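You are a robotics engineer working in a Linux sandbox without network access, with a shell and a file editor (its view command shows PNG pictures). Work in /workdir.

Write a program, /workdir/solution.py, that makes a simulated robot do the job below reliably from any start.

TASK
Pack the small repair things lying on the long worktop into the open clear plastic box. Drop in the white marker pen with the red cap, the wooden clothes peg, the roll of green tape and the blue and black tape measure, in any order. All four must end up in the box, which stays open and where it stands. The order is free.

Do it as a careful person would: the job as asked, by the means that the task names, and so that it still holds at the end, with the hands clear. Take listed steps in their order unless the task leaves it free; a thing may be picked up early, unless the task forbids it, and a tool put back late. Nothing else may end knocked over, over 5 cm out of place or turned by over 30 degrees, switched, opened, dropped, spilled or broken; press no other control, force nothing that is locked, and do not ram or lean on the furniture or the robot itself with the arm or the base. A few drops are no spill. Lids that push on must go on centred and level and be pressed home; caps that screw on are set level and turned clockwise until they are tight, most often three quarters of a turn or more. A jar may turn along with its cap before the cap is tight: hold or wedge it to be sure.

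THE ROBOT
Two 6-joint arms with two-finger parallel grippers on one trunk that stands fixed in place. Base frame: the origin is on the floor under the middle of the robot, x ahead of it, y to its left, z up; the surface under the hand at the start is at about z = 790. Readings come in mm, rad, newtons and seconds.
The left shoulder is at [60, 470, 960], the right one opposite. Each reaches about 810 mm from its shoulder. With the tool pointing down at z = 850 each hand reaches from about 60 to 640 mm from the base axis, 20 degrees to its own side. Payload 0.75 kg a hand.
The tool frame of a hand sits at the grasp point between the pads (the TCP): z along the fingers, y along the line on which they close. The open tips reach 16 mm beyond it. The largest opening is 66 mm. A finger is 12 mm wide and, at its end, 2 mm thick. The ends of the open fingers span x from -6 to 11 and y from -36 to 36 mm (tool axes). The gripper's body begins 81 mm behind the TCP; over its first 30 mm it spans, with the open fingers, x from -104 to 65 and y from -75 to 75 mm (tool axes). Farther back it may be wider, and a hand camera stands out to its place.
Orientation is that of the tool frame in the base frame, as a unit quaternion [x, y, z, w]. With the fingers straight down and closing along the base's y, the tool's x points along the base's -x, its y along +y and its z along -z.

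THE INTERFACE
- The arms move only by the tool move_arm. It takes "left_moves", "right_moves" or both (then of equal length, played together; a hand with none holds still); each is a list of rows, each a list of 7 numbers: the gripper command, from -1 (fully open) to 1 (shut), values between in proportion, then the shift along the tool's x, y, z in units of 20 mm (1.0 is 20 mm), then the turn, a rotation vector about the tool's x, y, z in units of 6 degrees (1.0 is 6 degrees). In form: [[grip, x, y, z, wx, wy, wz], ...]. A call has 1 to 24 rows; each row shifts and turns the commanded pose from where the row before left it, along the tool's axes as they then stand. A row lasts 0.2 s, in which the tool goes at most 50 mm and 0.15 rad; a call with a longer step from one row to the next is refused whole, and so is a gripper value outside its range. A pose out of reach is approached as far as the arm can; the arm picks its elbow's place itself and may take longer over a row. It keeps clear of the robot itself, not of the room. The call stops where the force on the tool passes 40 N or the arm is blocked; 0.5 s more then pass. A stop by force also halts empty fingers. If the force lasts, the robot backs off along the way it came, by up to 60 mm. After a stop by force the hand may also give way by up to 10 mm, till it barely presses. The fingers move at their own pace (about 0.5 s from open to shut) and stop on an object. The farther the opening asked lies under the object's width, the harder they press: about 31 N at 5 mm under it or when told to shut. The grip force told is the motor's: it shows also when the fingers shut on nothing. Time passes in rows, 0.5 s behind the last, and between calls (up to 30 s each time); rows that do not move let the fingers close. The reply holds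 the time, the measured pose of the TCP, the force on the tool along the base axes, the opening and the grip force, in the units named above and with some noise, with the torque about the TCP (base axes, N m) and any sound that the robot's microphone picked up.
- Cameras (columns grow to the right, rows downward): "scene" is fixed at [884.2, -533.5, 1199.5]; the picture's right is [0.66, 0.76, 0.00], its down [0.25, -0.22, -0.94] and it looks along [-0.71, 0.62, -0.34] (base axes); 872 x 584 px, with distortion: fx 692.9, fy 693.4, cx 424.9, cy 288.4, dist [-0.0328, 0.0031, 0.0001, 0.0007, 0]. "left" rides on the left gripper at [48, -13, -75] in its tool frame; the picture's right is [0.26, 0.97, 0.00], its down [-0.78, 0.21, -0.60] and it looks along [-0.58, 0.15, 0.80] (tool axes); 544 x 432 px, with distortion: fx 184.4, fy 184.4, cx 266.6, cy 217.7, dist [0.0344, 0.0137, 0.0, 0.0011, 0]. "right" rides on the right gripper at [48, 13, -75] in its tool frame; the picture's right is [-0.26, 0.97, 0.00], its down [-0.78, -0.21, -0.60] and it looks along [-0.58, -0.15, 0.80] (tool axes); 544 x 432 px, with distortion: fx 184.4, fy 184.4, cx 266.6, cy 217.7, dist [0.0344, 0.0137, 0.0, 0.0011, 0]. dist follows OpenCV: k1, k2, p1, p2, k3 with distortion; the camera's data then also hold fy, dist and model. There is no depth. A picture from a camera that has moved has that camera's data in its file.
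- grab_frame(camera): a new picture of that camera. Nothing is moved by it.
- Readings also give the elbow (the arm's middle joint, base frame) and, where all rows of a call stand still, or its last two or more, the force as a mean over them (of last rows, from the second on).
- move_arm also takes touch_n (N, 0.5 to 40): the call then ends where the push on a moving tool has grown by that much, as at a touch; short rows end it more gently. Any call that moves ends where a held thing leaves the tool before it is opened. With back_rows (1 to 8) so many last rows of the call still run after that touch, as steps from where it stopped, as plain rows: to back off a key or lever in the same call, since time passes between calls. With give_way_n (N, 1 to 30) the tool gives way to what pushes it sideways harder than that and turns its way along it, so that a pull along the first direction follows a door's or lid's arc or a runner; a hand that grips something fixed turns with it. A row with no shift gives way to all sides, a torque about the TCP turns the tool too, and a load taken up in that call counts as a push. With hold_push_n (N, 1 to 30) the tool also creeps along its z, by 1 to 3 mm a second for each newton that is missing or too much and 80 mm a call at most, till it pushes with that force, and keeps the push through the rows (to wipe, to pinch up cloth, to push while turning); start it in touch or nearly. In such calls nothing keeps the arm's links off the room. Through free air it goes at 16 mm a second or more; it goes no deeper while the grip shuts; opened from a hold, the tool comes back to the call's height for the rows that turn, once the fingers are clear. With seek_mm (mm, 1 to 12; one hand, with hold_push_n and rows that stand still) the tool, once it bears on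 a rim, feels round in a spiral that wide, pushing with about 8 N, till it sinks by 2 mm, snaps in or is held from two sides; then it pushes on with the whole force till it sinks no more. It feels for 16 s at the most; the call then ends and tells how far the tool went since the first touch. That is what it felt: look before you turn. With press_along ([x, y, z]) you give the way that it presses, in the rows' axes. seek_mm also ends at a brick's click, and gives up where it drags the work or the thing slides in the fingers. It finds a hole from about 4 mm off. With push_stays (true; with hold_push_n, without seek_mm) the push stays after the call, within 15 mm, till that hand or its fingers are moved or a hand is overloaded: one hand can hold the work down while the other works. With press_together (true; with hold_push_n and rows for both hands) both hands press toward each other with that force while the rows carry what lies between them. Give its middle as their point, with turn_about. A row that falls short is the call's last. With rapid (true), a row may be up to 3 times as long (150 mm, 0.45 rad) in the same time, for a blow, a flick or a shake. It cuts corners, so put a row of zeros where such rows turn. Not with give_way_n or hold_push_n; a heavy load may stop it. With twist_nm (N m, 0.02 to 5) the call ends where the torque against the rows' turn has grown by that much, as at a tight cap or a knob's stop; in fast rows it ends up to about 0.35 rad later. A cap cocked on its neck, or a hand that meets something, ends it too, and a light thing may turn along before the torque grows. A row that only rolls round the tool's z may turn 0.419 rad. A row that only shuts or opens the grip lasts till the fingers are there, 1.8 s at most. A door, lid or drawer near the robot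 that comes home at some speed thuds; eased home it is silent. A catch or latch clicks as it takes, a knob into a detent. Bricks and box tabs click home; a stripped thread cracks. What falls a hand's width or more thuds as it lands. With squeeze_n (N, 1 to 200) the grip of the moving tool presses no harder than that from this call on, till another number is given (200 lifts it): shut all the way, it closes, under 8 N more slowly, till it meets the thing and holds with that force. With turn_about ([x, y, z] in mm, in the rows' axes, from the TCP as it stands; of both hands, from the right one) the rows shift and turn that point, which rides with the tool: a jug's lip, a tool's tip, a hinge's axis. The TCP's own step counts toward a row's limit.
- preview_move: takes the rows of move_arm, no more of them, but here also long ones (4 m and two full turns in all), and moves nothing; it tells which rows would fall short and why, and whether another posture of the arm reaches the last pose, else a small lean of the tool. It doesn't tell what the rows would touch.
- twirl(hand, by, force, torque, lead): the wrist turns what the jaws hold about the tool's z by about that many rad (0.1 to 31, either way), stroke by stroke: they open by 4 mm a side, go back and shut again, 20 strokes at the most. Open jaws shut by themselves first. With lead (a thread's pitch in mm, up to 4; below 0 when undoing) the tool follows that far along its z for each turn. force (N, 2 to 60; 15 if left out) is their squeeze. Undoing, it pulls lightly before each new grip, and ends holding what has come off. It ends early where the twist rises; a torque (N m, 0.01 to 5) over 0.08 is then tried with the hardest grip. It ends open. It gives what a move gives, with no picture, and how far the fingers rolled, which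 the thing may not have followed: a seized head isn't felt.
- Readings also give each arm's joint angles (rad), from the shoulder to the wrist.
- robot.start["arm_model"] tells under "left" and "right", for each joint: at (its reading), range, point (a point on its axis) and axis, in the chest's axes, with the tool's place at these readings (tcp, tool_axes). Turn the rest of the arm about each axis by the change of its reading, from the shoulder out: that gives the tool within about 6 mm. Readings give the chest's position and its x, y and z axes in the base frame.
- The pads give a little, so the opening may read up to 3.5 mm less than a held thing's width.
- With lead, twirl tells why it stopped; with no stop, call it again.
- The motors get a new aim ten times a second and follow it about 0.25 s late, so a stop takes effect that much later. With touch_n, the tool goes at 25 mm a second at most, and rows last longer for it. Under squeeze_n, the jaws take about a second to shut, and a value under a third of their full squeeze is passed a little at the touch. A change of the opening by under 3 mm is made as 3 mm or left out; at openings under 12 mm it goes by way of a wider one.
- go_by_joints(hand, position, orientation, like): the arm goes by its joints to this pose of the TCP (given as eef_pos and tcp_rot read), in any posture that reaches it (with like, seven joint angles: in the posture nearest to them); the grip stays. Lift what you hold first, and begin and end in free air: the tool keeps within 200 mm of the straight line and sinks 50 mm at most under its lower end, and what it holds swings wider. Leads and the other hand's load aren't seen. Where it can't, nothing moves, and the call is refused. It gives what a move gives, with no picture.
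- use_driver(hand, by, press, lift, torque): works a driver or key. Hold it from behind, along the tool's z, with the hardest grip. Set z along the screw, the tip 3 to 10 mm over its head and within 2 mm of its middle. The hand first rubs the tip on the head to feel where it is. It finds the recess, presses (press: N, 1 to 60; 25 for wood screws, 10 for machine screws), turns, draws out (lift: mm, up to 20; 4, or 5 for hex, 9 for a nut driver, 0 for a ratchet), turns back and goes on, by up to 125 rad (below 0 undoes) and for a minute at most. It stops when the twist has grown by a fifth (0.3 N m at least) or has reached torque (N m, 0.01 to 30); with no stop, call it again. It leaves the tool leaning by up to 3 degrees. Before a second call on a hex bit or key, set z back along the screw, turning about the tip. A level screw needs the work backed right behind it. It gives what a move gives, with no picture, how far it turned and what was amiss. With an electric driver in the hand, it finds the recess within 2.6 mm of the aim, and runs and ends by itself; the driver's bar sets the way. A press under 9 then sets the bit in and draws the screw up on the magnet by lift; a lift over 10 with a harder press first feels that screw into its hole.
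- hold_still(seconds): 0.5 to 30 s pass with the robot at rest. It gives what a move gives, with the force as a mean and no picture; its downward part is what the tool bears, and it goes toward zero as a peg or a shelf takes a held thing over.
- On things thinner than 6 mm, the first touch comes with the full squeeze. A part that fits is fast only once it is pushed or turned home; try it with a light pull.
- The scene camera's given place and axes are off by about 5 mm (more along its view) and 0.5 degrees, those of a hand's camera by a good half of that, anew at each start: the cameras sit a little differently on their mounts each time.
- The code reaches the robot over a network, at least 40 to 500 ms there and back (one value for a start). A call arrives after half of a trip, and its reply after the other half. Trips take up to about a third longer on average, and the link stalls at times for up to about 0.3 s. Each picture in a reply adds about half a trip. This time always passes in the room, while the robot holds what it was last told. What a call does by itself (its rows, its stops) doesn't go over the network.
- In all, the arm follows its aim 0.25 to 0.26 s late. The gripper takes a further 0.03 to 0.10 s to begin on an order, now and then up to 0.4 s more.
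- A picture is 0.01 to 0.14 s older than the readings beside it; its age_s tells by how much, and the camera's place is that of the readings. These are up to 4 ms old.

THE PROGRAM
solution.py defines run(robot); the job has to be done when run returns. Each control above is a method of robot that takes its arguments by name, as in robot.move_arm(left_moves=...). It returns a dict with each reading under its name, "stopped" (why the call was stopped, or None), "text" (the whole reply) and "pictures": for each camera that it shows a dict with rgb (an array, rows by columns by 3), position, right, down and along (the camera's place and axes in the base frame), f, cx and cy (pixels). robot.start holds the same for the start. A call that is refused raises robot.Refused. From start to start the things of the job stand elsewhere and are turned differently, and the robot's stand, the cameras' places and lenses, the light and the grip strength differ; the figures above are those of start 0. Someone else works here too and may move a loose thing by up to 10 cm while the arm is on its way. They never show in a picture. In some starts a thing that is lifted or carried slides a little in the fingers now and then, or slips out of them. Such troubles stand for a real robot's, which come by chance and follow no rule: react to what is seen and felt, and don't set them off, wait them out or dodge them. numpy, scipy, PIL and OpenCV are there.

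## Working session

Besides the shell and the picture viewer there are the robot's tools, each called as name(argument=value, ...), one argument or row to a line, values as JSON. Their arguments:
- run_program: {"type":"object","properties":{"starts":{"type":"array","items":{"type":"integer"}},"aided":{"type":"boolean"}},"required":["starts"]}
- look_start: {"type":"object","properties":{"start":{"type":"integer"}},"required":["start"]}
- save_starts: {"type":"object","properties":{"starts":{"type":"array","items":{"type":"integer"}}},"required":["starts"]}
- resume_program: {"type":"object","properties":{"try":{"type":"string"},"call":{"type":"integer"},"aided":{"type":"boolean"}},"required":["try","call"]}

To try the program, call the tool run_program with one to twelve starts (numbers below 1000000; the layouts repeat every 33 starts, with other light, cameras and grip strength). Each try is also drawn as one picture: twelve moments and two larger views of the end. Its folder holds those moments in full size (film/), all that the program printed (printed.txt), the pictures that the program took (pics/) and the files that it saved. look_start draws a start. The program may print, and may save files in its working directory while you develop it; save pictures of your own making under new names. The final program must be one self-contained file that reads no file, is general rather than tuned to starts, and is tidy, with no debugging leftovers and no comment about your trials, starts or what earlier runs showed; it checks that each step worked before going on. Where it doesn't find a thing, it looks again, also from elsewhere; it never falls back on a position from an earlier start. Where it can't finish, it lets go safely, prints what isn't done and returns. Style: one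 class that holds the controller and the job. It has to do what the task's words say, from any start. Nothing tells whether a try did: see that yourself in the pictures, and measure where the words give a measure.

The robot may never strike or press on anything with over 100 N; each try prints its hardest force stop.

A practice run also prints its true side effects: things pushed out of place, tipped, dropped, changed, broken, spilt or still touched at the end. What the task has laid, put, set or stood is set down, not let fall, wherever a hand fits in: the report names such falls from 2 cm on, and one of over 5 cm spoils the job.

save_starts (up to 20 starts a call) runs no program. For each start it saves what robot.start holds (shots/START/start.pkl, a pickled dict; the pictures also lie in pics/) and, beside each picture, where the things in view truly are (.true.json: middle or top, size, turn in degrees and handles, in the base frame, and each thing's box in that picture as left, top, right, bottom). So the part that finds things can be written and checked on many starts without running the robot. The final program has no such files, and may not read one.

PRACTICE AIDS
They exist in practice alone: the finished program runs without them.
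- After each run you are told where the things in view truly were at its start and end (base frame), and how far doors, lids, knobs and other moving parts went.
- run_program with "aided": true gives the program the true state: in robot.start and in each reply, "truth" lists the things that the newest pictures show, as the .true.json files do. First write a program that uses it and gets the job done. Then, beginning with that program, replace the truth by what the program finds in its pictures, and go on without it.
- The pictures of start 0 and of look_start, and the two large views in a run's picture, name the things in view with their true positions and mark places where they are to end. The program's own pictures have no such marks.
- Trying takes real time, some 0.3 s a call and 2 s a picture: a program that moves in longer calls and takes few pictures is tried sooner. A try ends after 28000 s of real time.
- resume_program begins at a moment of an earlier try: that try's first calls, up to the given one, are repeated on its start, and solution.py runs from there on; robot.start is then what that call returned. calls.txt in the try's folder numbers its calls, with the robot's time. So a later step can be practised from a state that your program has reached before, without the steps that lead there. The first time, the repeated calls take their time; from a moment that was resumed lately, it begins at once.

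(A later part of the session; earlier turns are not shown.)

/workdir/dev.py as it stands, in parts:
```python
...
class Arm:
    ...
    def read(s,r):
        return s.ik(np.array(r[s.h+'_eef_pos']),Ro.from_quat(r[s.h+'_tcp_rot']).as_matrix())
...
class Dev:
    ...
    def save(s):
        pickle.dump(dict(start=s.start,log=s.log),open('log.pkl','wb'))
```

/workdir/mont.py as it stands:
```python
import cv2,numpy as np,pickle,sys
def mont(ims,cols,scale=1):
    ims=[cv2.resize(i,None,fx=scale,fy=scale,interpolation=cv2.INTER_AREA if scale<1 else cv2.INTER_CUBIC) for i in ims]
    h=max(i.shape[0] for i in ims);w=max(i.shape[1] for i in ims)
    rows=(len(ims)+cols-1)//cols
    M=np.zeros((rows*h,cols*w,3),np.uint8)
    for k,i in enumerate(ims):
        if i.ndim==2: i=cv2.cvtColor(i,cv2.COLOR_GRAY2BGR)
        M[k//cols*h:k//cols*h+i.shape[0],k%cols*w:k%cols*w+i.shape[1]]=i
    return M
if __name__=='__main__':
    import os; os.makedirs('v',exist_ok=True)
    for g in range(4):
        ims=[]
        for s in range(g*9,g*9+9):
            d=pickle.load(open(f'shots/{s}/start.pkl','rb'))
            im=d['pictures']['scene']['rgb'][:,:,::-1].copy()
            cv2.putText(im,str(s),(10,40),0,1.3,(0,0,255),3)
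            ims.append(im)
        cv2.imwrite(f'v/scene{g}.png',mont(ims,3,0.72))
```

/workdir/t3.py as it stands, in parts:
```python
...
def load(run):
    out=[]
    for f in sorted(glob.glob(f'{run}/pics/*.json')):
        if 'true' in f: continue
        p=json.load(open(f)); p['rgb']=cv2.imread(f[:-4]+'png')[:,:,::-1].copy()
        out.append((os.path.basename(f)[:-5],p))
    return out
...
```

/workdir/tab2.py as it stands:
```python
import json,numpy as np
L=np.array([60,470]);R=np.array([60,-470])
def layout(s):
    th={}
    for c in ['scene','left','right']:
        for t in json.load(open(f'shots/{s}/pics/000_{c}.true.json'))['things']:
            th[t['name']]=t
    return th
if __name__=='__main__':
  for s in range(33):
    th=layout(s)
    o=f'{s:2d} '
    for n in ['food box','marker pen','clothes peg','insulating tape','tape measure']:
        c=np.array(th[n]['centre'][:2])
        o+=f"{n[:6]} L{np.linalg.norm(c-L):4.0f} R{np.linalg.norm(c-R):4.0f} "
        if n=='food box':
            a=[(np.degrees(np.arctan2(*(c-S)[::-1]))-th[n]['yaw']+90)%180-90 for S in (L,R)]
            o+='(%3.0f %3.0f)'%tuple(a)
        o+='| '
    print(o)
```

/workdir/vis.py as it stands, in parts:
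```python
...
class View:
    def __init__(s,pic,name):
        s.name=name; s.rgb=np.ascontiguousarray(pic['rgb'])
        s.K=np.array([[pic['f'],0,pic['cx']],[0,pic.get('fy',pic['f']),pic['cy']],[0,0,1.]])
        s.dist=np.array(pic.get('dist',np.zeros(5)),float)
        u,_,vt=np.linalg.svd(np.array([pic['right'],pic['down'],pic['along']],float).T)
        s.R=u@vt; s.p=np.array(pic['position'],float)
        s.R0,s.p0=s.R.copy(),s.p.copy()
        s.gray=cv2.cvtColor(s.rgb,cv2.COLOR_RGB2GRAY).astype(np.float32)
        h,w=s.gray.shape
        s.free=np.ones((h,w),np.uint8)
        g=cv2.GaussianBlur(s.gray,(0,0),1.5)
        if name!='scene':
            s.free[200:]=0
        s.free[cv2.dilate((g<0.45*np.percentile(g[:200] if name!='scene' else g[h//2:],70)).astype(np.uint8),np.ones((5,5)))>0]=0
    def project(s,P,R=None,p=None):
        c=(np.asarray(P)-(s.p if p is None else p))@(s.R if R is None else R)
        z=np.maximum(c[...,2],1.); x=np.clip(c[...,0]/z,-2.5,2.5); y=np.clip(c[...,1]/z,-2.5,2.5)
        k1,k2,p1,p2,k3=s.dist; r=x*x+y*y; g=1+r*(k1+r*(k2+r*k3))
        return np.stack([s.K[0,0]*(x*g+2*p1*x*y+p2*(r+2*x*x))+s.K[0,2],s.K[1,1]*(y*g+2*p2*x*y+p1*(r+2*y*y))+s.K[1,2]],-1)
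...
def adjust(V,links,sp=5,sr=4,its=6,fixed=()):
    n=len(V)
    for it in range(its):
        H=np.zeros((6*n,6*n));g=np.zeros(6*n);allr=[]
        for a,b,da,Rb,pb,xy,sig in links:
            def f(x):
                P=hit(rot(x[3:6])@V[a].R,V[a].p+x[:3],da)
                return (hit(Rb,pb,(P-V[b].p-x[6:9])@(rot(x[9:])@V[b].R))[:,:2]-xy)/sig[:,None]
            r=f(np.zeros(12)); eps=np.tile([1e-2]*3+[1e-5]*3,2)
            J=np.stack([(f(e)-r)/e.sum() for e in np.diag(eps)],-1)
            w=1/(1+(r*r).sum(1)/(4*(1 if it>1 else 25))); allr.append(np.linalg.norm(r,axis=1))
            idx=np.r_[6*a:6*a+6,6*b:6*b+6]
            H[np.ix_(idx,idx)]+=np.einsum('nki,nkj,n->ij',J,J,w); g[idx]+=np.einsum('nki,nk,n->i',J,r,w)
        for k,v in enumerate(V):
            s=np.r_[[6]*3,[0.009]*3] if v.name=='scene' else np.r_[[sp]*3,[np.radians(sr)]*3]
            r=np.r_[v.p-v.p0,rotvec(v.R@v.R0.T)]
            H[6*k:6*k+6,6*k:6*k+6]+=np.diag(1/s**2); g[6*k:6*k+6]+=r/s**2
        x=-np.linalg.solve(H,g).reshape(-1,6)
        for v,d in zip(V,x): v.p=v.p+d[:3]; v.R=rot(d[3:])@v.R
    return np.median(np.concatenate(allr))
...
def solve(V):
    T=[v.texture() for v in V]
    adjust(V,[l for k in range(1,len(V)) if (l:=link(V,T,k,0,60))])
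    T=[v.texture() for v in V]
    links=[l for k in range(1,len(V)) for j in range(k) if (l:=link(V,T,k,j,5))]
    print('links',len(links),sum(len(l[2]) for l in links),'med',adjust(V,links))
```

View /workdir/v/f1.png

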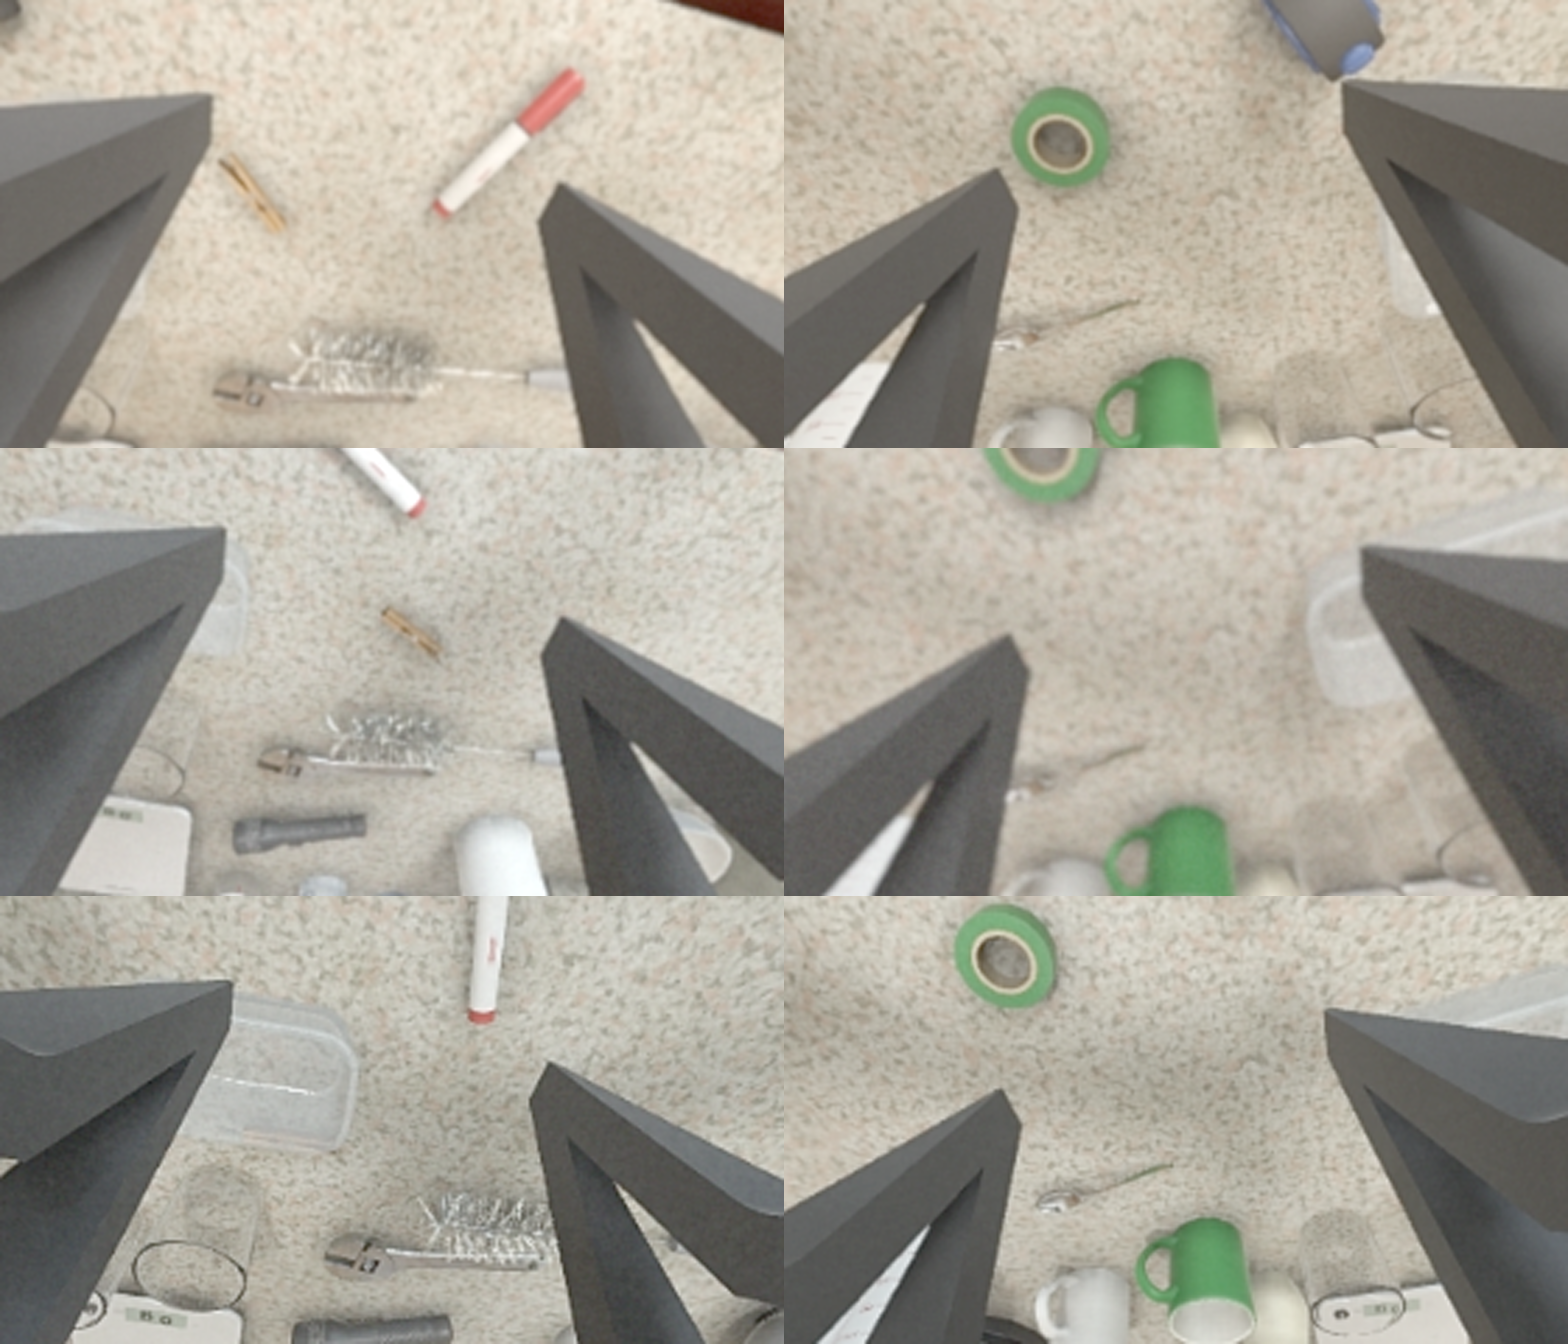

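```bash
cd /workdir; cat > f2.py <<'E'
import pickle,cv2,numpy as np
from scipy.spatial.transform import Rotation as Ro
from scipy.optimize import least_squares
from scipy.ndimage import map_coordinates
from vis import View
from mont import mont
D=[]
for s in range(40):
    d=pickle.load(open(f'shots/{s}/start.pkl','rb'))
    for h in ('left','right'):
        v=View(d['pictures'][h],h); R=Ro.from_quat(d[h+'_tcp_rot']).as_matrix(); p=np.array(d[h+'_eef_pos'])
        v.p=R.T@(v.p-p); v.R=R.T@v.R; v.g=cv2.GaussianBlur(np.log(v.gray+10),(0,0),0.7); v.w=d[h+'_width']; D.append(v)
print(np.mean([v.p for v in D[::2]],0),np.std([v.p for v in D[::2]],0),np.mean([v.p for v in D[1::2]],0))
def edges(M,n=(12,4,12)):
    A,B,C,E=M
    out=[]
    for sg in (1,-1):
        for (a,b),k in zip(((A,B),(B,C),(C,E)),n):
            t=(np.arange(k)+1)/(k+1)
            P=(a+(b-a)*t[:,None]+[0,33,0])*[1,sg,1]
            out.append(np.stack([P,P+(b-a)*[1,sg,1]*0.01*sg],1))
    return np.concatenate(out)
def prj(v,E,t):
    q=v.project(E-t); d=q[:,1]-q[:,0]; d/=np.linalg.norm(d,axis=1)[:,None]
    return q[:,0],np.c_[d[:,1],-d[:,0]]
M=np.array([[-16,19,-20],[-4,1,16],[5,0,16],[14,0,-20.]])
T=np.zeros((len(D),3))
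samp=lambda v,q: map_coordinates(v.g,[q[...,1],q[...,0]],order=1)
for it in range(5):
    E=edges(M); obs=[]
    for k,v in enumerate(D):
        q,n=prj(v,E,T[k])
        r=np.arange(-1,1.001,0.02)*(14 if it<2 else 4)
        pr=samp(v,q[:,None]+n[:,None]*r[:,None]); g=np.gradient(pr,axis=1)
        if k==0 and it==0: print(np.sign(pr[:,-1]-pr[:,0]))
        sgn=np.sign((pr[:,-1]-pr[:,0]).mean())
        lin=np.exp(pr); g=np.gradient(lin,axis=1)*sgn
        obs.append(q+n*r[cv2.GaussianBlur(g,(9,1),0).argmax(1)][:,None])
    def f(x):
        Mx=M.copy(); Mx[0,:2]=x[:2]; Mx[1]=x[2:5]; Mx[2]=x[5:8]; Mx[3,:2]=x[8:10]; E=edges(Mx)
        t=x[10:].reshape(-1,3); r=[]
        for k,v in enumerate(D):
            q,n=prj(v,E,t[k]); r.append(((q-obs[k])*n).sum(1)/0.5)
        return np.concatenate(r+[t.ravel()/3])
    from scipy.sparse import lil_matrix
    S=lil_matrix((len(D)*59,10+3*len(D))); S[:,:10]=1
    for k in range(len(D)): S[k*56:k*56+56,10+3*k:13+3*k]=1; S[56*len(D)+3*k:56*len(D)+3*k+3,10+3*k:13+3*k]=1
    o=least_squares(f,np.r_[M[0,:2],M[1],M[2],M[3,:2],T.ravel()],jac_sparsity=S,loss='soft_l1',max_nfev=15); x=o.x
    M[0,:2]=x[:2]; M[1]=x[2:5]; M[2]=x[5:8]; M[3,:2]=x[8:10]; T=x[10:].reshape(-1,3)
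    print(it,np.median(np.abs(o.fun))*0.5,np.round(M,2).tolist(),T.mean(0).round(2),T.std(0).round(2))
ims=[]
for k in range(6):
    v=D[k]; im=cv2.resize(v.rgb[130:290,130:410,::-1],None,fx=2.8,fy=2.8,interpolation=cv2.INTER_CUBIC)
    for q in prj(v,edges(M),T[k])[0]: cv2.circle(im,tuple(np.round((q-130+.5)*2.8-.5).astype(int)),2,(0,0,255),-1)
    ims.append(im)
cv2.imwrite('v/f1.png',mont(ims,2)); np.save('v/T.npy',T)
E
time python f2.py
```

```text
[ 48.22899994 -12.77747483 -74.19439269] [0.57677681 0.45192504 0.2956133 ] [ 48.30413473  12.8325732  -74.51588906]
[-1. -1. -1. -1.  1.  1.  1.  1.  1.  1.  1.  1.  1.  1.  1.  1.  1.  1.
  1.  1.  1.  1.  1.  1.  1.  1.  1.  1.  1.  1.  1.  1.  1.  1.  1.  1.
  1.  1.  1.  1.  1.  1.  1.  1.  1.  1.  1. -1. -1. -1. -1. -1.  1.  1.
  1.  1.]
0 2.2138789552697977 [[-28.33, 29.25, -20.0], [1.66, -5.78, 1.29], [6.81, 2.76, 22.43], [20.46, -3.89, -20.0]] [ 0.04  0.15 -0.14] [1.64 1.42 3.1 ]
1 0.8182826166547386 [[-46.39, 42.97, -20.0], [6.21, -8.56, -10.58], [16.53, -6.75, -1.15], [20.36, 2.03, -20.0]] [ 0.1   0.24 -0.43] [1.98 3.24 2.52]
2 0.7180114646196392 [[-50.1, 46.81, -20.0], [5.78, -7.99, -12.46], [17.94, -8.3, -3.45], [20.96, 0.16, -20.0]] [ 0.14  0.28 -0.38] [1.95 3.54 2.63]
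3 0.7387809864879072 [[-51.38, 48.51, -20.0], [6.83, -8.73, -16.68], [18.95, -9.37, -5.81], [21.6, -2.12, -20.0]] [ 0.12  0.3  -0.44] [1.89 3.92 2.65]
4 0.7876273952826931 [[-51.84, 49.32, -20.0], [8.81, -9.95, -22.24], [20.68, -11.08, -9.97], [22.52, -5.65, -20.0]] [ 0.08  0.29 -0.57] [1.8  4.46 2.45]
real	0m5.562s
user	0m5.335s
sys	0m0.354s
```

```bash
cd /workdir; python - <<'E'
import re
s=open('f2.py').read()
init='''
v=D[0]
def ray(u): 
    q=cv2.undistortPoints(np.array([[u]],float),v.K,v.dist).ravel(); return v.R@np.r_[q,1]
def on(u,ax,val): d=ray(u); return v.p+d*(val-v.p[ax])/d[ax]
for u in [(205,164),(205,179),(330,195),(323,208.6)]: print(u,on(u,2,16).round(1))
for u in [(130,168.6),(149.6,289),(409.6,242.5),(338,289)]: print(u,on(u,2,-20).round(1),on(u,2,-10).round(1))
raise SystemExit
'''
open('f3.py','w').write(s.replace("T=np.zeros((len(D),3))",init))
E
python f3.py
```

```text
[ 48.22899994 -12.77747483 -74.19439269] [0.57677681 0.45192504 0.2956133 ] [ 48.30413473  12.8325732  -74.51588906]
(205, 164) [  8.5 -33.2  16. ]
(205, 179) [  0.3 -32.7  16. ]
(330, 195) [ 8.2 35.2 16. ]
(323, 208.6) [-1.2 35.3 16. ]
(130, 168.6) [ 17.2 -46.2 -20. ] [ 11.3 -52.4 -10. ]
(149.6, 289) [-47.9 -47.1 -20. ] [-65.7 -53.5 -10. ]
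(409.6, 242.5) [ 12.4  56.1 -20. ] [  5.7  68.7 -10. ]
(338, 289) [-24.5  44.6 -20. ] [-38.   55.1 -10. ]
```

```bash
cd /workdir; sed -i 's/M=np.array(\[\[-16,19,-20\].*/M=np.array([[15,17,-20],[8.4,1,16],[-0.5,1,16],[-9,1,-20.]])/' f2.py; cat >> f3.py <<'E'
E
sed -i 's/^raise SystemExit/print(on((149.6,289),1,-32.5),on((338,289),1,35.3));raise SystemExit/' f3.py; python f3.py | tail -1; python f2.py
```

```text
[ -7.52063372 -32.5        -42.68074616] [-12.43027551  35.3        -28.92756282]
[ 48.22899994 -12.77747483 -74.19439269] [0.57677681 0.45192504 0.2956133 ] [ 48.30413473  12.8325732  -74.51588906]
[-1. -1. -1. -1. -1. -1. -1. -1. -1. -1. -1. -1. -1. -1. -1. -1. -1. -1.
 -1. -1. -1. -1. -1. -1. -1. -1. -1. -1. -1. -1. -1. -1. -1. -1. -1. -1.
 -1. -1. -1. -1. -1. -1. -1. -1. -1. -1. -1. -1. -1. -1. -1. -1. -1. -1.
 -1. -1.]
0 0.16962864350513696 [[15.96, 18.3, -20.0], [9.31, 0.1, 16.62], [-0.49, -0.42, 15.2], [-13.35, 3.17, -20.0]] [ 0.05  0.23 -0.02] [2.67 1.84 3.05]
1 0.17054103123800624 [[16.32, 17.39, -20.0], [9.92, -0.41, 15.37], [0.23, -0.89, 14.03], [-12.18, 2.59, -20.0]] [ 0.08  0.23 -0.01] [2.68 1.85 2.86]
2 0.23476480868038108 [[17.64, 13.1, -20.0], [12.13, -2.19, 10.52], [2.88, -2.7, 9.28], [-7.94, 0.4, -20.0]] [ 0.14  0.21 -0.06] [2.55 2.07 2.71]
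3 0.2304007246171809 [[17.52, 13.52, -20.0], [12.12, -2.19, 10.51], [2.99, -2.77, 9.08], [-7.96, 0.4, -20.0]] [ 0.14  0.22 -0.06] [2.54 2.07 2.71]
4 0.23380648761630202 [[17.55, 13.41, -20.0], [12.12, -2.19, 10.51], [2.97, -2.76, 9.12], [-7.96, 0.4, -20.0]] [ 0.14  0.22 -0.06] [2.55 2.07 2.72]
```

View /workdir/v/f1.png

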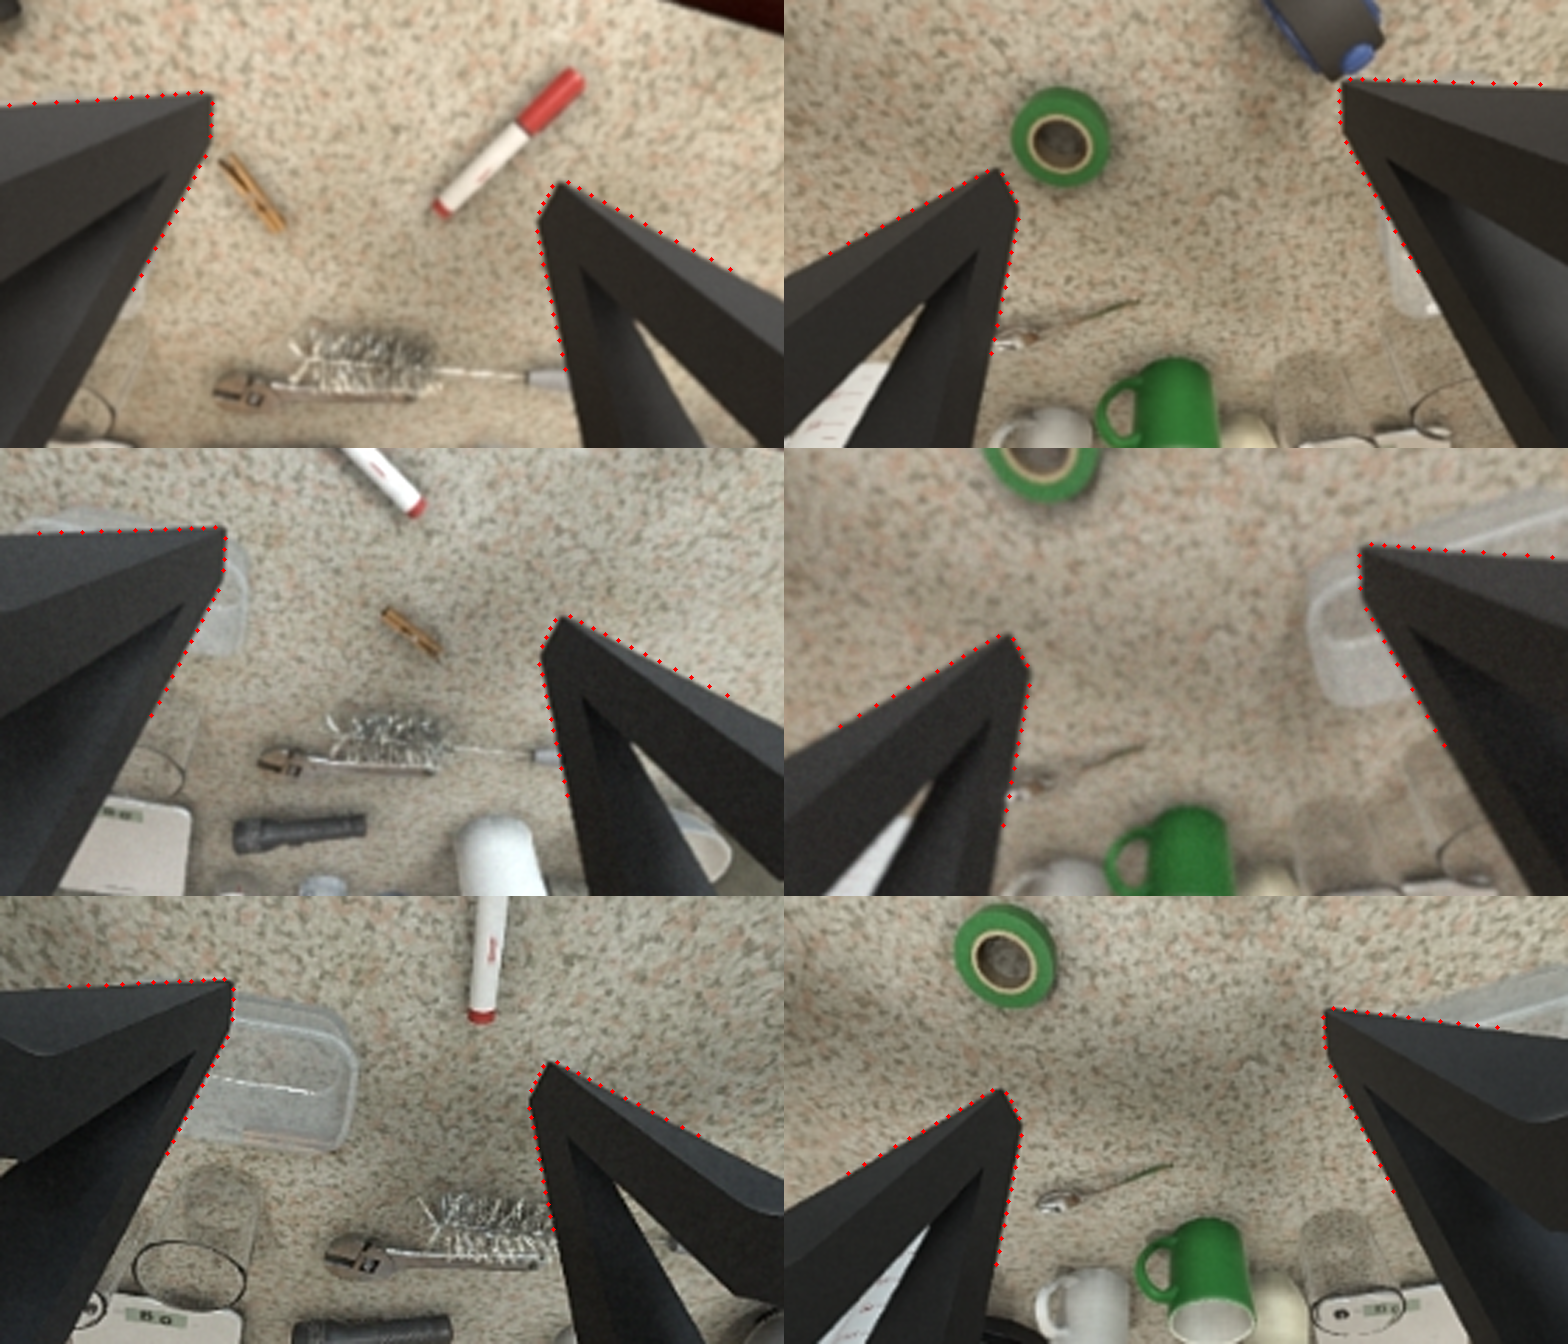

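```bash
cd /workdir; sed -i 's/return np.concatenate(r+\[t.ravel()\/3\])/return np.concatenate(r+[t.ravel()\/3])/; s/Mx\[1\]=x\[2:5\];/Mx[1,:2]=x[2:4];/; s/M\[1\]=x\[2:5\];/M[1,:2]=x[2:4];/' f2.py; python f2.py | tail -3; python - <<'E'
from tab2 import *
print(set(tuple(t['foot_top_z']) for s in range(40) for t in layout(s).values() if t['name'] in ('food box','marker pen','tape measure','clothes peg','insulating tape')))
print(set((t['name'],*t['size']) for s in range(40) for t in layout(s).values() if t['name'] in ('food box','marker pen','tape measure','clothes peg','insulating tape')))
E
cat runs/007_start2/calls.txt | head; tail -5 runs/007_start2/printed.txt
```

```text
2 0.23775674306769096 [[16.29, 17.94, -20.0], [9.84, -0.25, 16.0], [-0.05, -0.74, 14.78], [-12.76, 2.84, -20.0]] [0.13 0.23 0.06] [2.69 1.85 2.87]
3 0.23523112288112102 [[16.32, 17.85, -20.0], [9.83, -0.25, 16.0], [-0.03, -0.76, 14.75], [-12.76, 2.83, -20.0]] [0.13 0.23 0.06] [2.69 1.85 2.86]
4 0.23907545855513213 [[16.3, 17.93, -20.0], [9.84, -0.25, 16.0], [-0.0, -0.77, 14.72], [-12.76, 2.84, -20.0]] [0.13 0.23 0.06] [2.7  1.85 2.86]
{(790.0, 857.0), (790.0, 809.0), (790.0, 808.0), (790.0, 800.0), (790.0, 851.0)}
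{('marker pen', 135.0, 20.0, 18.0), ('tape measure', 72.0, 32.0, 67.0), ('insulating tape', 62.0, 62.0, 19.0), ('clothes peg', 72.0, 12.0, 10.0), ('food box', 162.0, 90.0, 61.0)}
1 2.2 s move_arm
2 4.3 s move_arm
3 4.4 s grab_frame
4 5.7 s move_arm
5 6.5 s move_arm
6 6.5 s grab_frame
7 8.2 s move_arm
8 9.0 s move_arm
9 9.1 s grab_frame
10 10.8 s move_arm
r [530.   0. 923.] [-5.6 -8.2 13.3] [  -4 -158  271    4 -149  -15] lag [   1  245 -582   -6  289    1] [-1 -1 -1  1 -1 -1]
r [530.   0. 923.] [-25.2 -23.8 -21.3] [   2 -263  572   -2 -277   11] lag [    5   536 -1154    -7   578     4] [ 1  1 -1 -1  1  1]
r [534.   4. 922.] [-76.2 -72.7 -24.1] [   5 -568 1141   -2 -574    0] lag [    0  1105 -2294    -6  1151   -10] [ 1  1 -1 -1  1 -1]
r [534.   4. 922.] [-248.1 -249.2  -85.1] [   -5 -1128  2285    13 -1180   -22] lag [    4  2233 -4579   -19  2332    12] [ 1  1 -1 -1  1 -1]
right hand out of reach, approached as far as the arm can row 4 (row 4: the arm would meet the robot's body; short by 18.0 mm and 0.0 rad)
```

```bash
mkdir -p /workdir/src; cd /workdir/src; cat > a_geom.py <<'E'
"""Pack the marker pen, the tape measure, the peg and the roll of tape into the clear box.

The pictures of both hands are tied together by the speckles of the worktop.  That map gives the
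true pose of a hand in every later picture, whatever the soft joints read.  Things are found by
fitting coloured models to several pictures, and grips and places are searched for against
models of the gripper, the box and what already lies in it.

Lengths are in mm and angles in rad; poses are 4 x 4 matrices, single or stacked.
"""
from types import SimpleNamespace as Record

import cv2
import numpy as np
from scipy.spatial.transform import Rotation

TABLE = 790.0
SIDE = {"left": 1, "right": -1}

# ---------------------------------------------------------------------------------------- geometry


def pose(position=(0, 0, 0), rotation=np.eye(3)):
    position, rotation = np.asarray(position, float), np.asarray(rotation)
    out = np.zeros(np.broadcast_shapes(position.shape[:-1], rotation.shape[:-2]) + (4, 4))
    out[..., :3, :3], out[..., :3, 3], out[..., 3, 3] = rotation, position, 1
    return out


def turn(axis, angle):
    """Rotations about the x (0), y (1) or z (2) axis."""
    i, j = (axis + 1) % 3, (axis + 2) % 3
    out = np.zeros(np.shape(angle) + (3, 3))
    out[..., axis, axis] = 1
    out[..., i, i] = out[..., j, j] = np.cos(angle)
    out[..., j, i] = np.sin(angle)
    out[..., i, j] = -out[..., j, i]
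    return out


def attitude(yaw, pitch=0.0, roll=0.0):
    return turn(2, yaw) @ turn(1, pitch) @ turn(0, roll)


def rotation_vector(rotation):
    return Rotation.from_matrix(rotation).as_rotvec()


def inverse(frame):
    back = np.swapaxes(frame[..., :3, :3], -1, -2)
    return pose(-(back @ frame[..., :3, 3:])[..., 0], back)


def apply(frame, points):
    """Points (..., n, 3) of a frame, in the axes that the frame is given in."""
    frame = frame.astype(points.dtype)
    return points @ np.swapaxes(frame[..., :3, :3], -1, -2) + frame[..., None, :3, 3]


def raised(frame, height):
    return pose((0, 0, height)) @ frame


def nudged(frame, step):
    """The frame shifted by step[:3] and turned in place by the rotation vector step[3:]."""
    return pose(frame[:3, 3] + step[..., :3], Rotation.from_rotvec(step[..., 3:]).as_matrix() @ frame[:3, :3])


def grid(*axes):
    return np.stack(np.meshgrid(*axes, indexing="ij"), -1).reshape(-1, len(axes)).astype(np.float32)


def pointing_down(position, yaw=0.0, lean=0.0):
    """A tool pose with the camera on the robot's side and the fingers leaning away toward yaw."""
    return pose(position, attitude(yaw, np.pi - lean))


# -------------------------------------------------------------------------------------------- arms

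UPPER_ARM, FOREARM, HAND = 305.9, 300.0, 199.7
PLAY = np.array([0.003, 0.014, 0.010, 0.002, 0.006, 0.007])  # how far friction holds each joint back


def forward(shoulder, angles):
    """The tool pose for the angles waist, shoulder, elbow, forearm roll, wrist pitch, wrist roll."""
    waist, upper, bend, twist, pitch, roll = angles
    rotation = attitude(waist, upper + bend) @ attitude(twist, pitch) @ turn(2, roll)
    links = UPPER_ARM * turn(1, upper)[:, 2] + FOREARM * turn(1, upper + bend)[:, 2]
    return pose(shoulder + turn(2, waist) @ links + HAND * rotation[:, 2], rotation)


def wrist_angles(angles, rotation):
    """The last three angles that give the tool this rotation behind the first three."""
    m = np.swapaxes(attitude(angles[0], angles[1] + angles[2]), -1, -2) @ rotation
    return [np.arctan2(m[..., 1, 2], m[..., 0, 2]), np.arccos(np.clip(m[..., 2, 2], -1, 1)),
            np.arctan2(m[..., 2, 1], -m[..., 2, 0])]


def wrist_offset(shoulder, tool):
    return tool[..., :3, 3] - HAND * tool[..., :3, 2] - shoulder


def backward(shoulder, tool):
    """The angles that give this tool pose, with the elbow up and never quite straight."""
    wrist = wrist_offset(shoulder, tool)
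    span = np.linalg.norm(wrist, axis=-1)
    bend = np.arccos(np.clip((span ** 2 - UPPER_ARM ** 2 - FOREARM ** 2) / (2 * UPPER_ARM * FOREARM), -1, 0.985))
    upper = np.arccos(wrist[..., 2] / span) - np.arctan2(FOREARM * np.sin(bend), UPPER_ARM + FOREARM * np.cos(bend))
    angles = [np.arctan2(wrist[..., 1], wrist[..., 0]), upper, bend]
    return np.stack(angles + wrist_angles(angles, tool[..., :3, :3]), -1)


def rows_between(start, end, grip):
    """The rows of move_arm that lead from one commanded pose to the next."""
    step = inverse(start) @ end
    shift, spin = step[:3, 3], rotation_vector(step[:3, :3])
    count = int(max(np.linalg.norm(shift) / 48, np.linalg.norm(spin) / 0.145)) + 1
    return [[float(value) for value in
             (grip, *Rotation.from_rotvec(-spin * k / count).apply(shift) / count / 20, *np.degrees(spin) / count / 6)]
            for k in range(count)]


E
cat > b_map.py <<'E'
# ------------------------------------------------------------------------------- pictures, the map

MAP_CORNER = np.array([170, -520])
MAP = np.dstack([*np.mgrid[170:780, -520:560], np.full((610, 1080), TABLE)]).astype(np.float32)
# What a hand's camera sees of a finger's outline: back edge, tip, front edge; y counts from the pad.
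FINGER_OUTLINE = np.array([[16.3, 17.9, -20], [9.8, -0.25, 16], [0, -0.75, 14.75], [-12.8, 2.85, -20]])


def make_view(picture, slack):
    """A picture with its camera; slack is how far off its pose may be (mm, rad)."""
    u, _, vt = np.linalg.svd(np.array([picture["right"], picture["down"], picture["along"]], float).T)
    frame = pose(picture["position"], u @ vt)
    rgb = np.ascontiguousarray(picture["rgb"])
    return Record(rgb=rgb, gray=cv2.cvtColor(rgb, cv2.COLOR_RGB2GRAY).astype(np.float32),
                  focal=(float(picture["f"]), float(picture.get("fy", picture["f"]))),
                  centre=(float(picture["cx"]), float(picture["cy"])),
                  dist=[float(k) for k in picture.get("dist", np.zeros(5))],
                  pose=frame, guess=frame, slack=np.repeat(slack, 3), free=np.ones(rgb.shape[:2], np.uint8))


def project(view, points):
    """Pixels of points that are given in the camera's axes."""
    depth = np.maximum(points[..., 2], 1e-3)
    x, y = np.clip(points[..., 0] / depth, -2.5, 2.5), np.clip(points[..., 1] / depth, -2.5, 2.5)
    k1, k2, p1, p2, k3 = view.dist
    r = x * x + y * y
    gain = 1 + r * (k1 + r * (k2 + r * k3)) + 2 * p1 * y + 2 * p2 * x
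    return np.stack([view.focal[0] * (x * gain + p2 * r) + view.centre[0],
                     view.focal[1] * (y * gain + p1 * r) + view.centre[1]], -1).astype(np.float32)


def sample(view, image, points):
    """The image's values where these points (rows, columns, 3) of the room show; 0 outside it."""
    return cv2.remap(image, project(view, apply(inverse(view.pose), points)), None, cv2.INTER_LINEAR)


def finger_outlines(width):
    return np.array([(FINGER_OUTLINE + (0, width / 2, 0)) * (1, side, 1) for side in (1, -1)])


def mask_fingers(view, mount, width):
    hidden = np.zeros_like(view.free)
    for back, tip, tip_end, front in project(view, apply(inverse(mount), finger_outlines(width))):
        corners = [tip + 8 * (back - tip), tip, tip_end, tip_end + 8 * (front - tip_end)]
        cv2.fillConvexPoly(hidden, np.round(corners).astype(np.int32), 1)
    view.free = 1 - cv2.dilate(hidden, np.ones((5, 5)))


def calibrate(views, mount, width):
    """Shift a camera's mount till the model of the fingers lies on their edges in its pictures."""
    gray = cv2.GaussianBlur(np.median([view.gray for view in views], 0).astype(np.float32), (0, 0), 0.8)
    outlines = finger_outlines(width)
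    outlines[1] = outlines[1, ::-1]
    edges = np.array([[a + share * (b - a), a + (share + 0.01) * (b - a)] for outline in outlines
                      for a, b in zip(outline, outline[1:]) for share in np.linspace(0.2, 0.8, 8)])

    def pixels(shift):
        return project(views[0], apply(inverse(pose(shift) @ mount), edges))

    def shade(at):
        return cv2.remap(gray, at.astype(np.float32), None, cv2.INTER_LINEAR)

    along = np.diff(pixels(np.zeros(3)), axis=1)[:, 0]
    outward = along[:, ::-1] * (-1, 1) / np.linalg.norm(along, axis=1, keepdims=True)
    shifts = grid(*[np.arange(-10, 10.1, 1.0)] * 3)
    for finer in (0.2, 0):
        at = np.array([pixels(shift)[:, 0] for shift in shifts])
        best = shifts[np.argmax((shade(at + 1.2 * outward) - shade(at - 1.2 * outward)).sum(1))]
        shifts = best + finer * grid(*[np.arange(-6, 7)] * 3)
    return pose(best) @ mount


def masked_blur(image, mask, sigma):
    return cv2.GaussianBlur(image * mask, (0, 0), sigma) / (cv2.GaussianBlur(mask, (0, 0), sigma) + 1e-4)


def flatten(view):
    """Lay the picture on the worktop: its speckles on the map's grid, and how sharp each place is."""
    rays = MAP - view.pose[:3, 3].astype(np.float32)
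    distance = np.linalg.norm(rays, axis=-1)
    ahead = np.abs(rays @ view.pose[:3, 2].astype(np.float32)) / distance
    blur = distance ** 2 * ahead ** 1.5 / float((view.pose[2, 3] - TABLE) * view.focal[0])
    gray = sample(view, view.gray, MAP)
    mask = (sample(view, view.free * np.float32(1), MAP) > 0.99) & (blur < view.focal[0] / 80 + 1.5)
    mask &= cv2.erode(gray, np.ones((5, 5))) > 0.45 * np.percentile(gray[mask], 70) if mask.any() else False
    mask, shade = mask.astype(np.float32), np.log(gray + 10)
    fine = masked_blur(shade, mask, 1) - masked_blur(shade, mask, 5)
    view.texture = np.clip(fine / np.sqrt(masked_blur(fine * fine, mask, 8) + 1e-5), -2.5, 2.5) * mask
    view.weight = mask / (blur ** 2 + 0.5)


def link(a, b, reach, step=20, half=16):
    """Match patches of speckles between two flattened views, up to reach apart; None if few agree."""
    cover_a, cover_b = (cv2.blur(np.sign(view.weight), (2 * half, 2 * half)) for view in (a, b))
    usable, wide, pairs = (cover_a > 0.85) & (cover_b > 0.5), half + reach, []
    for i, j in grid(*(np.arange(wide, size - wide, step) for size in usable.shape)).astype(int):
        if not usable[i, j]:
            continue
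        fit = cv2.matchTemplate(b.texture[i - wide:i + wide, j - wide:j + wide],
                                a.texture[i - half:i + half, j - half:j + half], cv2.TM_CCOEFF_NORMED)
        fit[fit > 0.9999] = 0
        _, peak, _, (column, row) = cv2.minMaxLoc(fit)
        if peak > 0.4 and 0 < min(row, column) and max(row, column) < 2 * reach:
            before, after = fit[[row - 1, row], [column, column - 1]], fit[[row + 1, row], [column, column + 1]]
            found = (row, column) + 0.5 * (before - after) / (before + after - 2 * peak - 1e-9) - reach + (i, j)
            pairs.append([i, j, *found, 0.1 * np.sqrt(1 / max(a.weight[i, j], 0.02) + 1 / max(b.weight[i, j], 0.02))])
    if len(pairs) < 12:
        return None
    pairs = np.array(pairs)
    pairs[:, :4] += np.tile(MAP_CORNER - 0.5, 2)
    agree = cv2.findHomography(pairs[:, :2], pairs[:, 2:4], cv2.RANSAC, 2.0)[1]
    if agree is None or agree.sum() < 12:
        return None
    pairs = pairs[agree[:, 0] > 0]
    rays = apply(inverse(a.pose), np.column_stack([pairs[:, :2], np.full(len(pairs), TABLE)]))
    return Record(a=a, b=b, rays=rays, b_pose=b.pose, places=pairs[:, 2:4], sigma=pairs[:, 4:])


def on_table(camera, rays):
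    rays = rays @ camera[:3, :3].T
    return camera[:3, 3] + rays * (TABLE - camera[2, 3]) / rays[:, 2:]


def adjust(views, links):
    """Move the cameras, each within its slack, till the linked speckles coincide."""
    def misfit(tie, step):
        seen = apply(inverse(nudged(tie.b.pose, step[6:])), on_table(nudged(tie.a.pose, step[:6]), tie.rays))
        return (on_table(tie.b_pose, seen)[:, :2] - tie.places) / tie.sigma

    columns = {id(view): np.arange(6) + 6 * k for k, view in enumerate(views)}
    stiffness = np.concatenate([view.slack for view in views]) ** -2.0
    for tolerance in (100, 100, 16, 4, 4, 4):
        normal = np.diag(stiffness)
        slope = stiffness * np.concatenate([np.r_[(view.pose - view.guess)[:3, 3],
                                                  rotation_vector(view.pose[:3, :3] @ view.guess[:3, :3].T)]
                                            for view in views])
        for tie in links:
            error = misfit(tie, np.zeros(12))
            change = np.stack([(misfit(tie, step) - error) / 1e-5 for step in 1e-5 * np.eye(12)], -1)
            trust = 1 / (1 + (error ** 2).sum(1) / tolerance)
            both = np.r_[columns[id(tie.a)], columns[id(tie.b)]]
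            normal[np.ix_(both, both)] += np.einsum("nki,nkj,n->ij", change, change, trust)
            slope[both] += np.einsum("nki,nk,n->i", change, error, trust)
        for view, step in zip(views, -np.linalg.solve(normal, slope).reshape(-1, 6)):
            view.pose = nudged(view.pose, step)


def build_map(views):
    """Settle the poses of the views, the first of which overlooks all others, and merge them."""
    for view in views:
        flatten(view)
    links = [tie for view in views[1:] if (tie := link(view, views[0], 60))]
    for last in (False, True):
        adjust(views, links)
        for view in views:
            flatten(view)
        if not last:
            links = [tie for k, a in enumerate(views) for b in views[:k] if (tie := link(a, b, 6))]
    tied = [view for view in views if any(view is tie.a or view is tie.b for tie in links)]
    weight = sum(view.weight for view in tied or views)
    texture = sum(view.texture * view.weight for view in tied or views) / (weight + 1e-6)
    above = pose((400, 0, 2000))
    return Record(texture=texture, weight=weight, pose=above, guess=above, slack=np.full(6, 1e-6))


def locate(view, table_map):
    """Correct the view's pose by the map; False if its speckles aren't recognised."""
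    step = int(np.clip((view.pose[2, 3] - TABLE) / 14, 8, 20))
    for reach in (32, 4):
        flatten(view)
        tie = link(view, table_map, reach, step)
        if tie is None:
            view.pose = view.guess
            return False
        adjust([view, table_map], [tie])
    view.ties = len(tie.rays)
    return True


E
cat > e_ctrl.py <<'E'
# ------------------------------------------------------------------------------------------ the job

SURVEY = [(310, 310, 0.0), (430, 300, 0.26), (450, 140, 0.55), (410, 80, 0.3), (310, 90, 0.0)]  # x, y, lean


class Packer:
    """The controller of both arms, and the job."""

    def __init__(self, robot):
        self.robot, self.reading = robot, robot.start
        self.arms, self.views, self.map = {}, [], None
        for hand, side in SIDE.items():
            tool = self.read_tool(hand)
            shoulder = np.array([60.0, 470.0 * side, 960.0])
            camera = make_view(robot.start["pictures"][hand], (1, 1)).pose
            # aim: the commanded angles; way: the side of its play that each joint is on;
            # bias and shift: what the true angles and the true place differ from the read ones by.
            self.arms[hand] = Record(shoulder=shoulder, aim=backward(shoulder, tool), way=np.zeros(6), grip=-1.0,
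                                     bias=np.zeros(6), shift=np.zeros(3), mount=inverse(tool) @ camera)

    # ---- moving

    def read_tool(self, hand):
        return pose(self.reading[hand + "_eef_pos"], Rotation.from_quat(self.reading[hand + "_tcp_rot"]).as_matrix())

    def read_angles(self, hand):
        return backward(self.arms[hand].shoulder, self.read_tool(hand))

    def width(self, hand):
        return float(self.reading[hand + "_width"])

    def tool(self, hand):
        """The true pose of the tool."""
        arm = self.arms[hand]
        return forward(arm.shoulder + arm.shift, self.read_angles(hand) + arm.bias)

    def move(self, hand, goal, step=30.0, **guards):
        """Take the tool along a straight line to a true pose; False if it was stopped on the way."""
        arm = self.arms[hand]
        shoulder = arm.shoulder + arm.shift
        start, first = self.tool(hand), self.read_angles(hand) + arm.bias
        last = backward(shoulder, goal)
        lead = arm.aim - first - PLAY * arm.way
        travel = goal[:3, 3] - start[:3, 3]
        count = int(max(np.linalg.norm(travel) / step, np.abs(last - first)[3:].sum() / 0.11)) + 1
        rows, before = [], first
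        for share in np.arange(1, count + 1) / count:
            rotation = forward(shoulder, first + share * (last - first))[:3, :3]
            angles = backward(shoulder, pose(start[:3, 3] + share * travel, rotation))
            arm.way = np.where(np.abs(angles - before) > 0.001, np.sign(angles - before), arm.way)
            aim = angles + lead + PLAY * arm.way
            rows += rows_between(forward(arm.shoulder, arm.aim), forward(arm.shoulder, aim), arm.grip)
            arm.aim, before = aim, angles
        for k in range(0, len(rows), 24):
            self.reading = self.robot.move_arm(**{hand + "_moves": rows[k:k + 24]}, **guards)
            if self.reading["stopped"] or any("out of reach" in key for key in self.reading):
                arm.aim, arm.way = self.read_angles(hand), np.zeros(6)
                return False
        return True

    def set_width(self, hand, width):
        arm = self.arms[hand]
        arm.grip = float(np.clip(1 - width / 33, -1, 1))
        self.reading = self.robot.move_arm(**{hand + "_moves": [[arm.grip, 0, 0, 0, 0, 0, 0]]})

    def park(self, hand):
        self.move(hand, pointing_down((290, 380 * SIDE[hand], 1040)))

    # ---- looking

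    def picture(self, camera, slack):
        return make_view(self.robot.grab_frame(camera=camera)["pictures"][camera], slack)

    def learn_offsets(self, hand, view, angles):
        """Explain a located view by offsets of the wrist's joints and a shift of the whole arm."""
        arm = self.arms[hand]
        tool = view.pose @ inverse(arm.mount)
        arm.bias[3:] = (wrist_angles(angles, tool[:3, :3]) - angles[3:] + np.pi) % (2 * np.pi) - np.pi
        arm.shift = (tool - forward(arm.shoulder, angles + arm.bias))[:3, 3]

    def look(self, hand):
        """Take a picture and learn from it where the hand truly is; None if that fails."""
        arm = self.arms[hand]
        view = self.picture(hand, (6, 0.04))
        view.pose = view.guess = self.tool(hand) @ arm.mount
        mask_fingers(view, arm.mount, self.width(hand))
        if not locate(view, self.map):
            return None
        self.learn_offsets(hand, view, self.read_angles(hand))
        return view

    def survey(self):
        """Picture the worktop with both hands, calibrate their cameras and build the map."""
        for hand in SIDE:
            self.park(hand)
        views, latest = [self.picture("scene", (6, 0.009))], {}
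        for hand, side in SIDE.items():
            arm, taken = self.arms[hand], []
            for x, y, lean in SURVEY:
                self.move(hand, pointing_down((x, side * y, 1010), 0, lean))
                taken.append((self.picture(hand, (5, 0.07)), self.tool(hand)))
            arm.mount = calibrate([view for view, _ in taken], arm.mount, self.width(hand))
            for view, tool in taken:
                view.pose = view.guess = tool @ arm.mount
                mask_fingers(view, arm.mount, self.width(hand))
                views.append(view)
            latest[hand] = views[-1], self.read_angles(hand)
            self.park(hand)
        self.map = build_map(views)
        for hand in SIDE:
            self.learn_offsets(hand, *latest[hand])
        self.views = views[1:]
E
cd /workdir; cat > mk.sh <<'E'
cd /workdir; cat src/[a-z]_*.py > sol.py
E
sh mk.sh
cat > solution.py <<'E'
import sys,pickle,time; sys.path.insert(0,'/workdir')
from sol import *
def slim(v): return {k:x for k,x in vars(v).items() if k not in('texture','weight','gray')}
def run(robot):
    t0=time.process_time()
    P=Packer(robot); m0={h:P.arms[h].mount for h in SIDE}
    P.survey()
    T={}
    for t in robot.start['truth']: T[t['name']]=t
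    print('survey',time.process_time()-t0,{h:(P.arms[h].mount-m0[h])[:3,3].round(1) for h in SIDE})
    log=[('survey',slim(v)) for v in P.views]
    def visit(h,goal,tag):
        P.move(h,goal); pre=P.tool(h); v=P.look(h); post=P.tool(h)
        print(tag,h,v and v.ties,'pre',(pre-goal)[:3,3].round(1),'post',(post-goal)[:3,3].round(1),np.degrees(rotation_vector(post[:3,:3]@goal[:3,:3].T)).round(1),'shift',P.arms[h].shift.round(1))
        if v: log.append((tag,slim(v)))
    for h,names in (('left',['marker pen','clothes peg','food box']),('right',['insulating tape','tape measure','food box'])):
        for n in names:
            if n not in T: continue
            c=np.array(T[n]['centre'],float); d=c[:2]-P.arms[h].shoulder[:2]; az=np.arctan2(d[1],d[0]); r=np.hypot(*d)
            if n=='food box':
                visit(h,pointing_down((*(c[:2]-d/r*max(20,r-640)),930),az,0.35),n); continue
            if r>600: continue
            yaw=az+(np.radians(T[n]['yaw'])-az+np.pi/2)%np.pi-np.pi/2
            top=T[n]['centre'][2]+T[n]['size'][2]/2
            R=attitude(az,-max(0,(r-540)/200))@attitude(yaw-az,np.pi)
            P.move(h,pose((*c[:2],930),R))
            for z in (top+75,top+25): visit(h,pose((*c[:2],z),R),n)
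            P.move(h,pose((*c[:2],930),R))
        P.park(h)
    pickle.dump(dict(log=log,truth=robot.start['truth'],map=vars(P.map),mounts={h:P.arms[h].mount for h in SIDE}),open('log.pkl','wb'))
E
python - <<'E'
import pickle,numpy as np,time
from sol import *
T=np.load('v/T.npy')
for s in range(6):
    d=pickle.load(open(f'shots/{s}/start.pkl','rb'))
    P=Packer(Record(start=d))
    for k,h in enumerate(SIDE):
        t=time.time(); m=calibrate([make_view(d['pictures'][h],(1,1))],P.arms[h].mount,66)
        print((m-P.arms[h].mount)[:3,3].round(1),T[2*s+k].round(1),round(time.time()-t,2),np.abs(forward(P.arms[h].shoulder,P.arms[h].aim)-P.read_tool(h)).max())
E
```

```text
[-0.4 -0.2  2.6] [-0.3 -0.2  1.6] 0.47 5.684341886080802e-14
[-1.4 -1.6  0.4] [-1.3 -1.5 -0.6] 0.47 5.684341886080802e-14
[ 0.  -0.6 -2.2] [ 0.  -0.5 -2.4] 0.46 5.684341886080802e-14
[ 1.6 -3.4  3.8] [ 1.7 -3.3  3.2] 0.47 9.237055564881302e-14
[ 2.  -1.4 -8. ] [ 2.2 -1.4 -8.7] 0.47 3.3306690738754696e-16
[ 5.6  1.  -2.4] [ 5.6  1.  -2.8] 0.46 5.684341886080802e-14
[-0.8  4.   6. ] [-0.6  4.1  5.2] 0.45 1.1368683772161603e-13
[-3.6  2.8  4.6] [-3.4  2.8  3.9] 0.45 8.526512829121202e-14
[ 2.  -0.6  2.8] [ 2.3 -0.6  2.1] 0.46 1.4210854715202004e-14
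[ 7.  -1.2 -2.4] [ 7.2 -1.2 -2.8] 0.46 4.263256414560601e-14
[ 0.8  3.4 -0.6] [ 1.   3.4 -1.2] 0.46 2.842170943040401e-14
[ 5.  -0.2 -4.8] [ 5.2 -0.1 -5.6] 0.46 5.684341886080802e-14
```

```bash
cd /workdir; sed -i 's/np.arange(-10, 10.1, 1.0)/np.arange(-12, 12.1, 1.0)/' src/b_map.py; sh mk.sh
```

```text
(no output)
```

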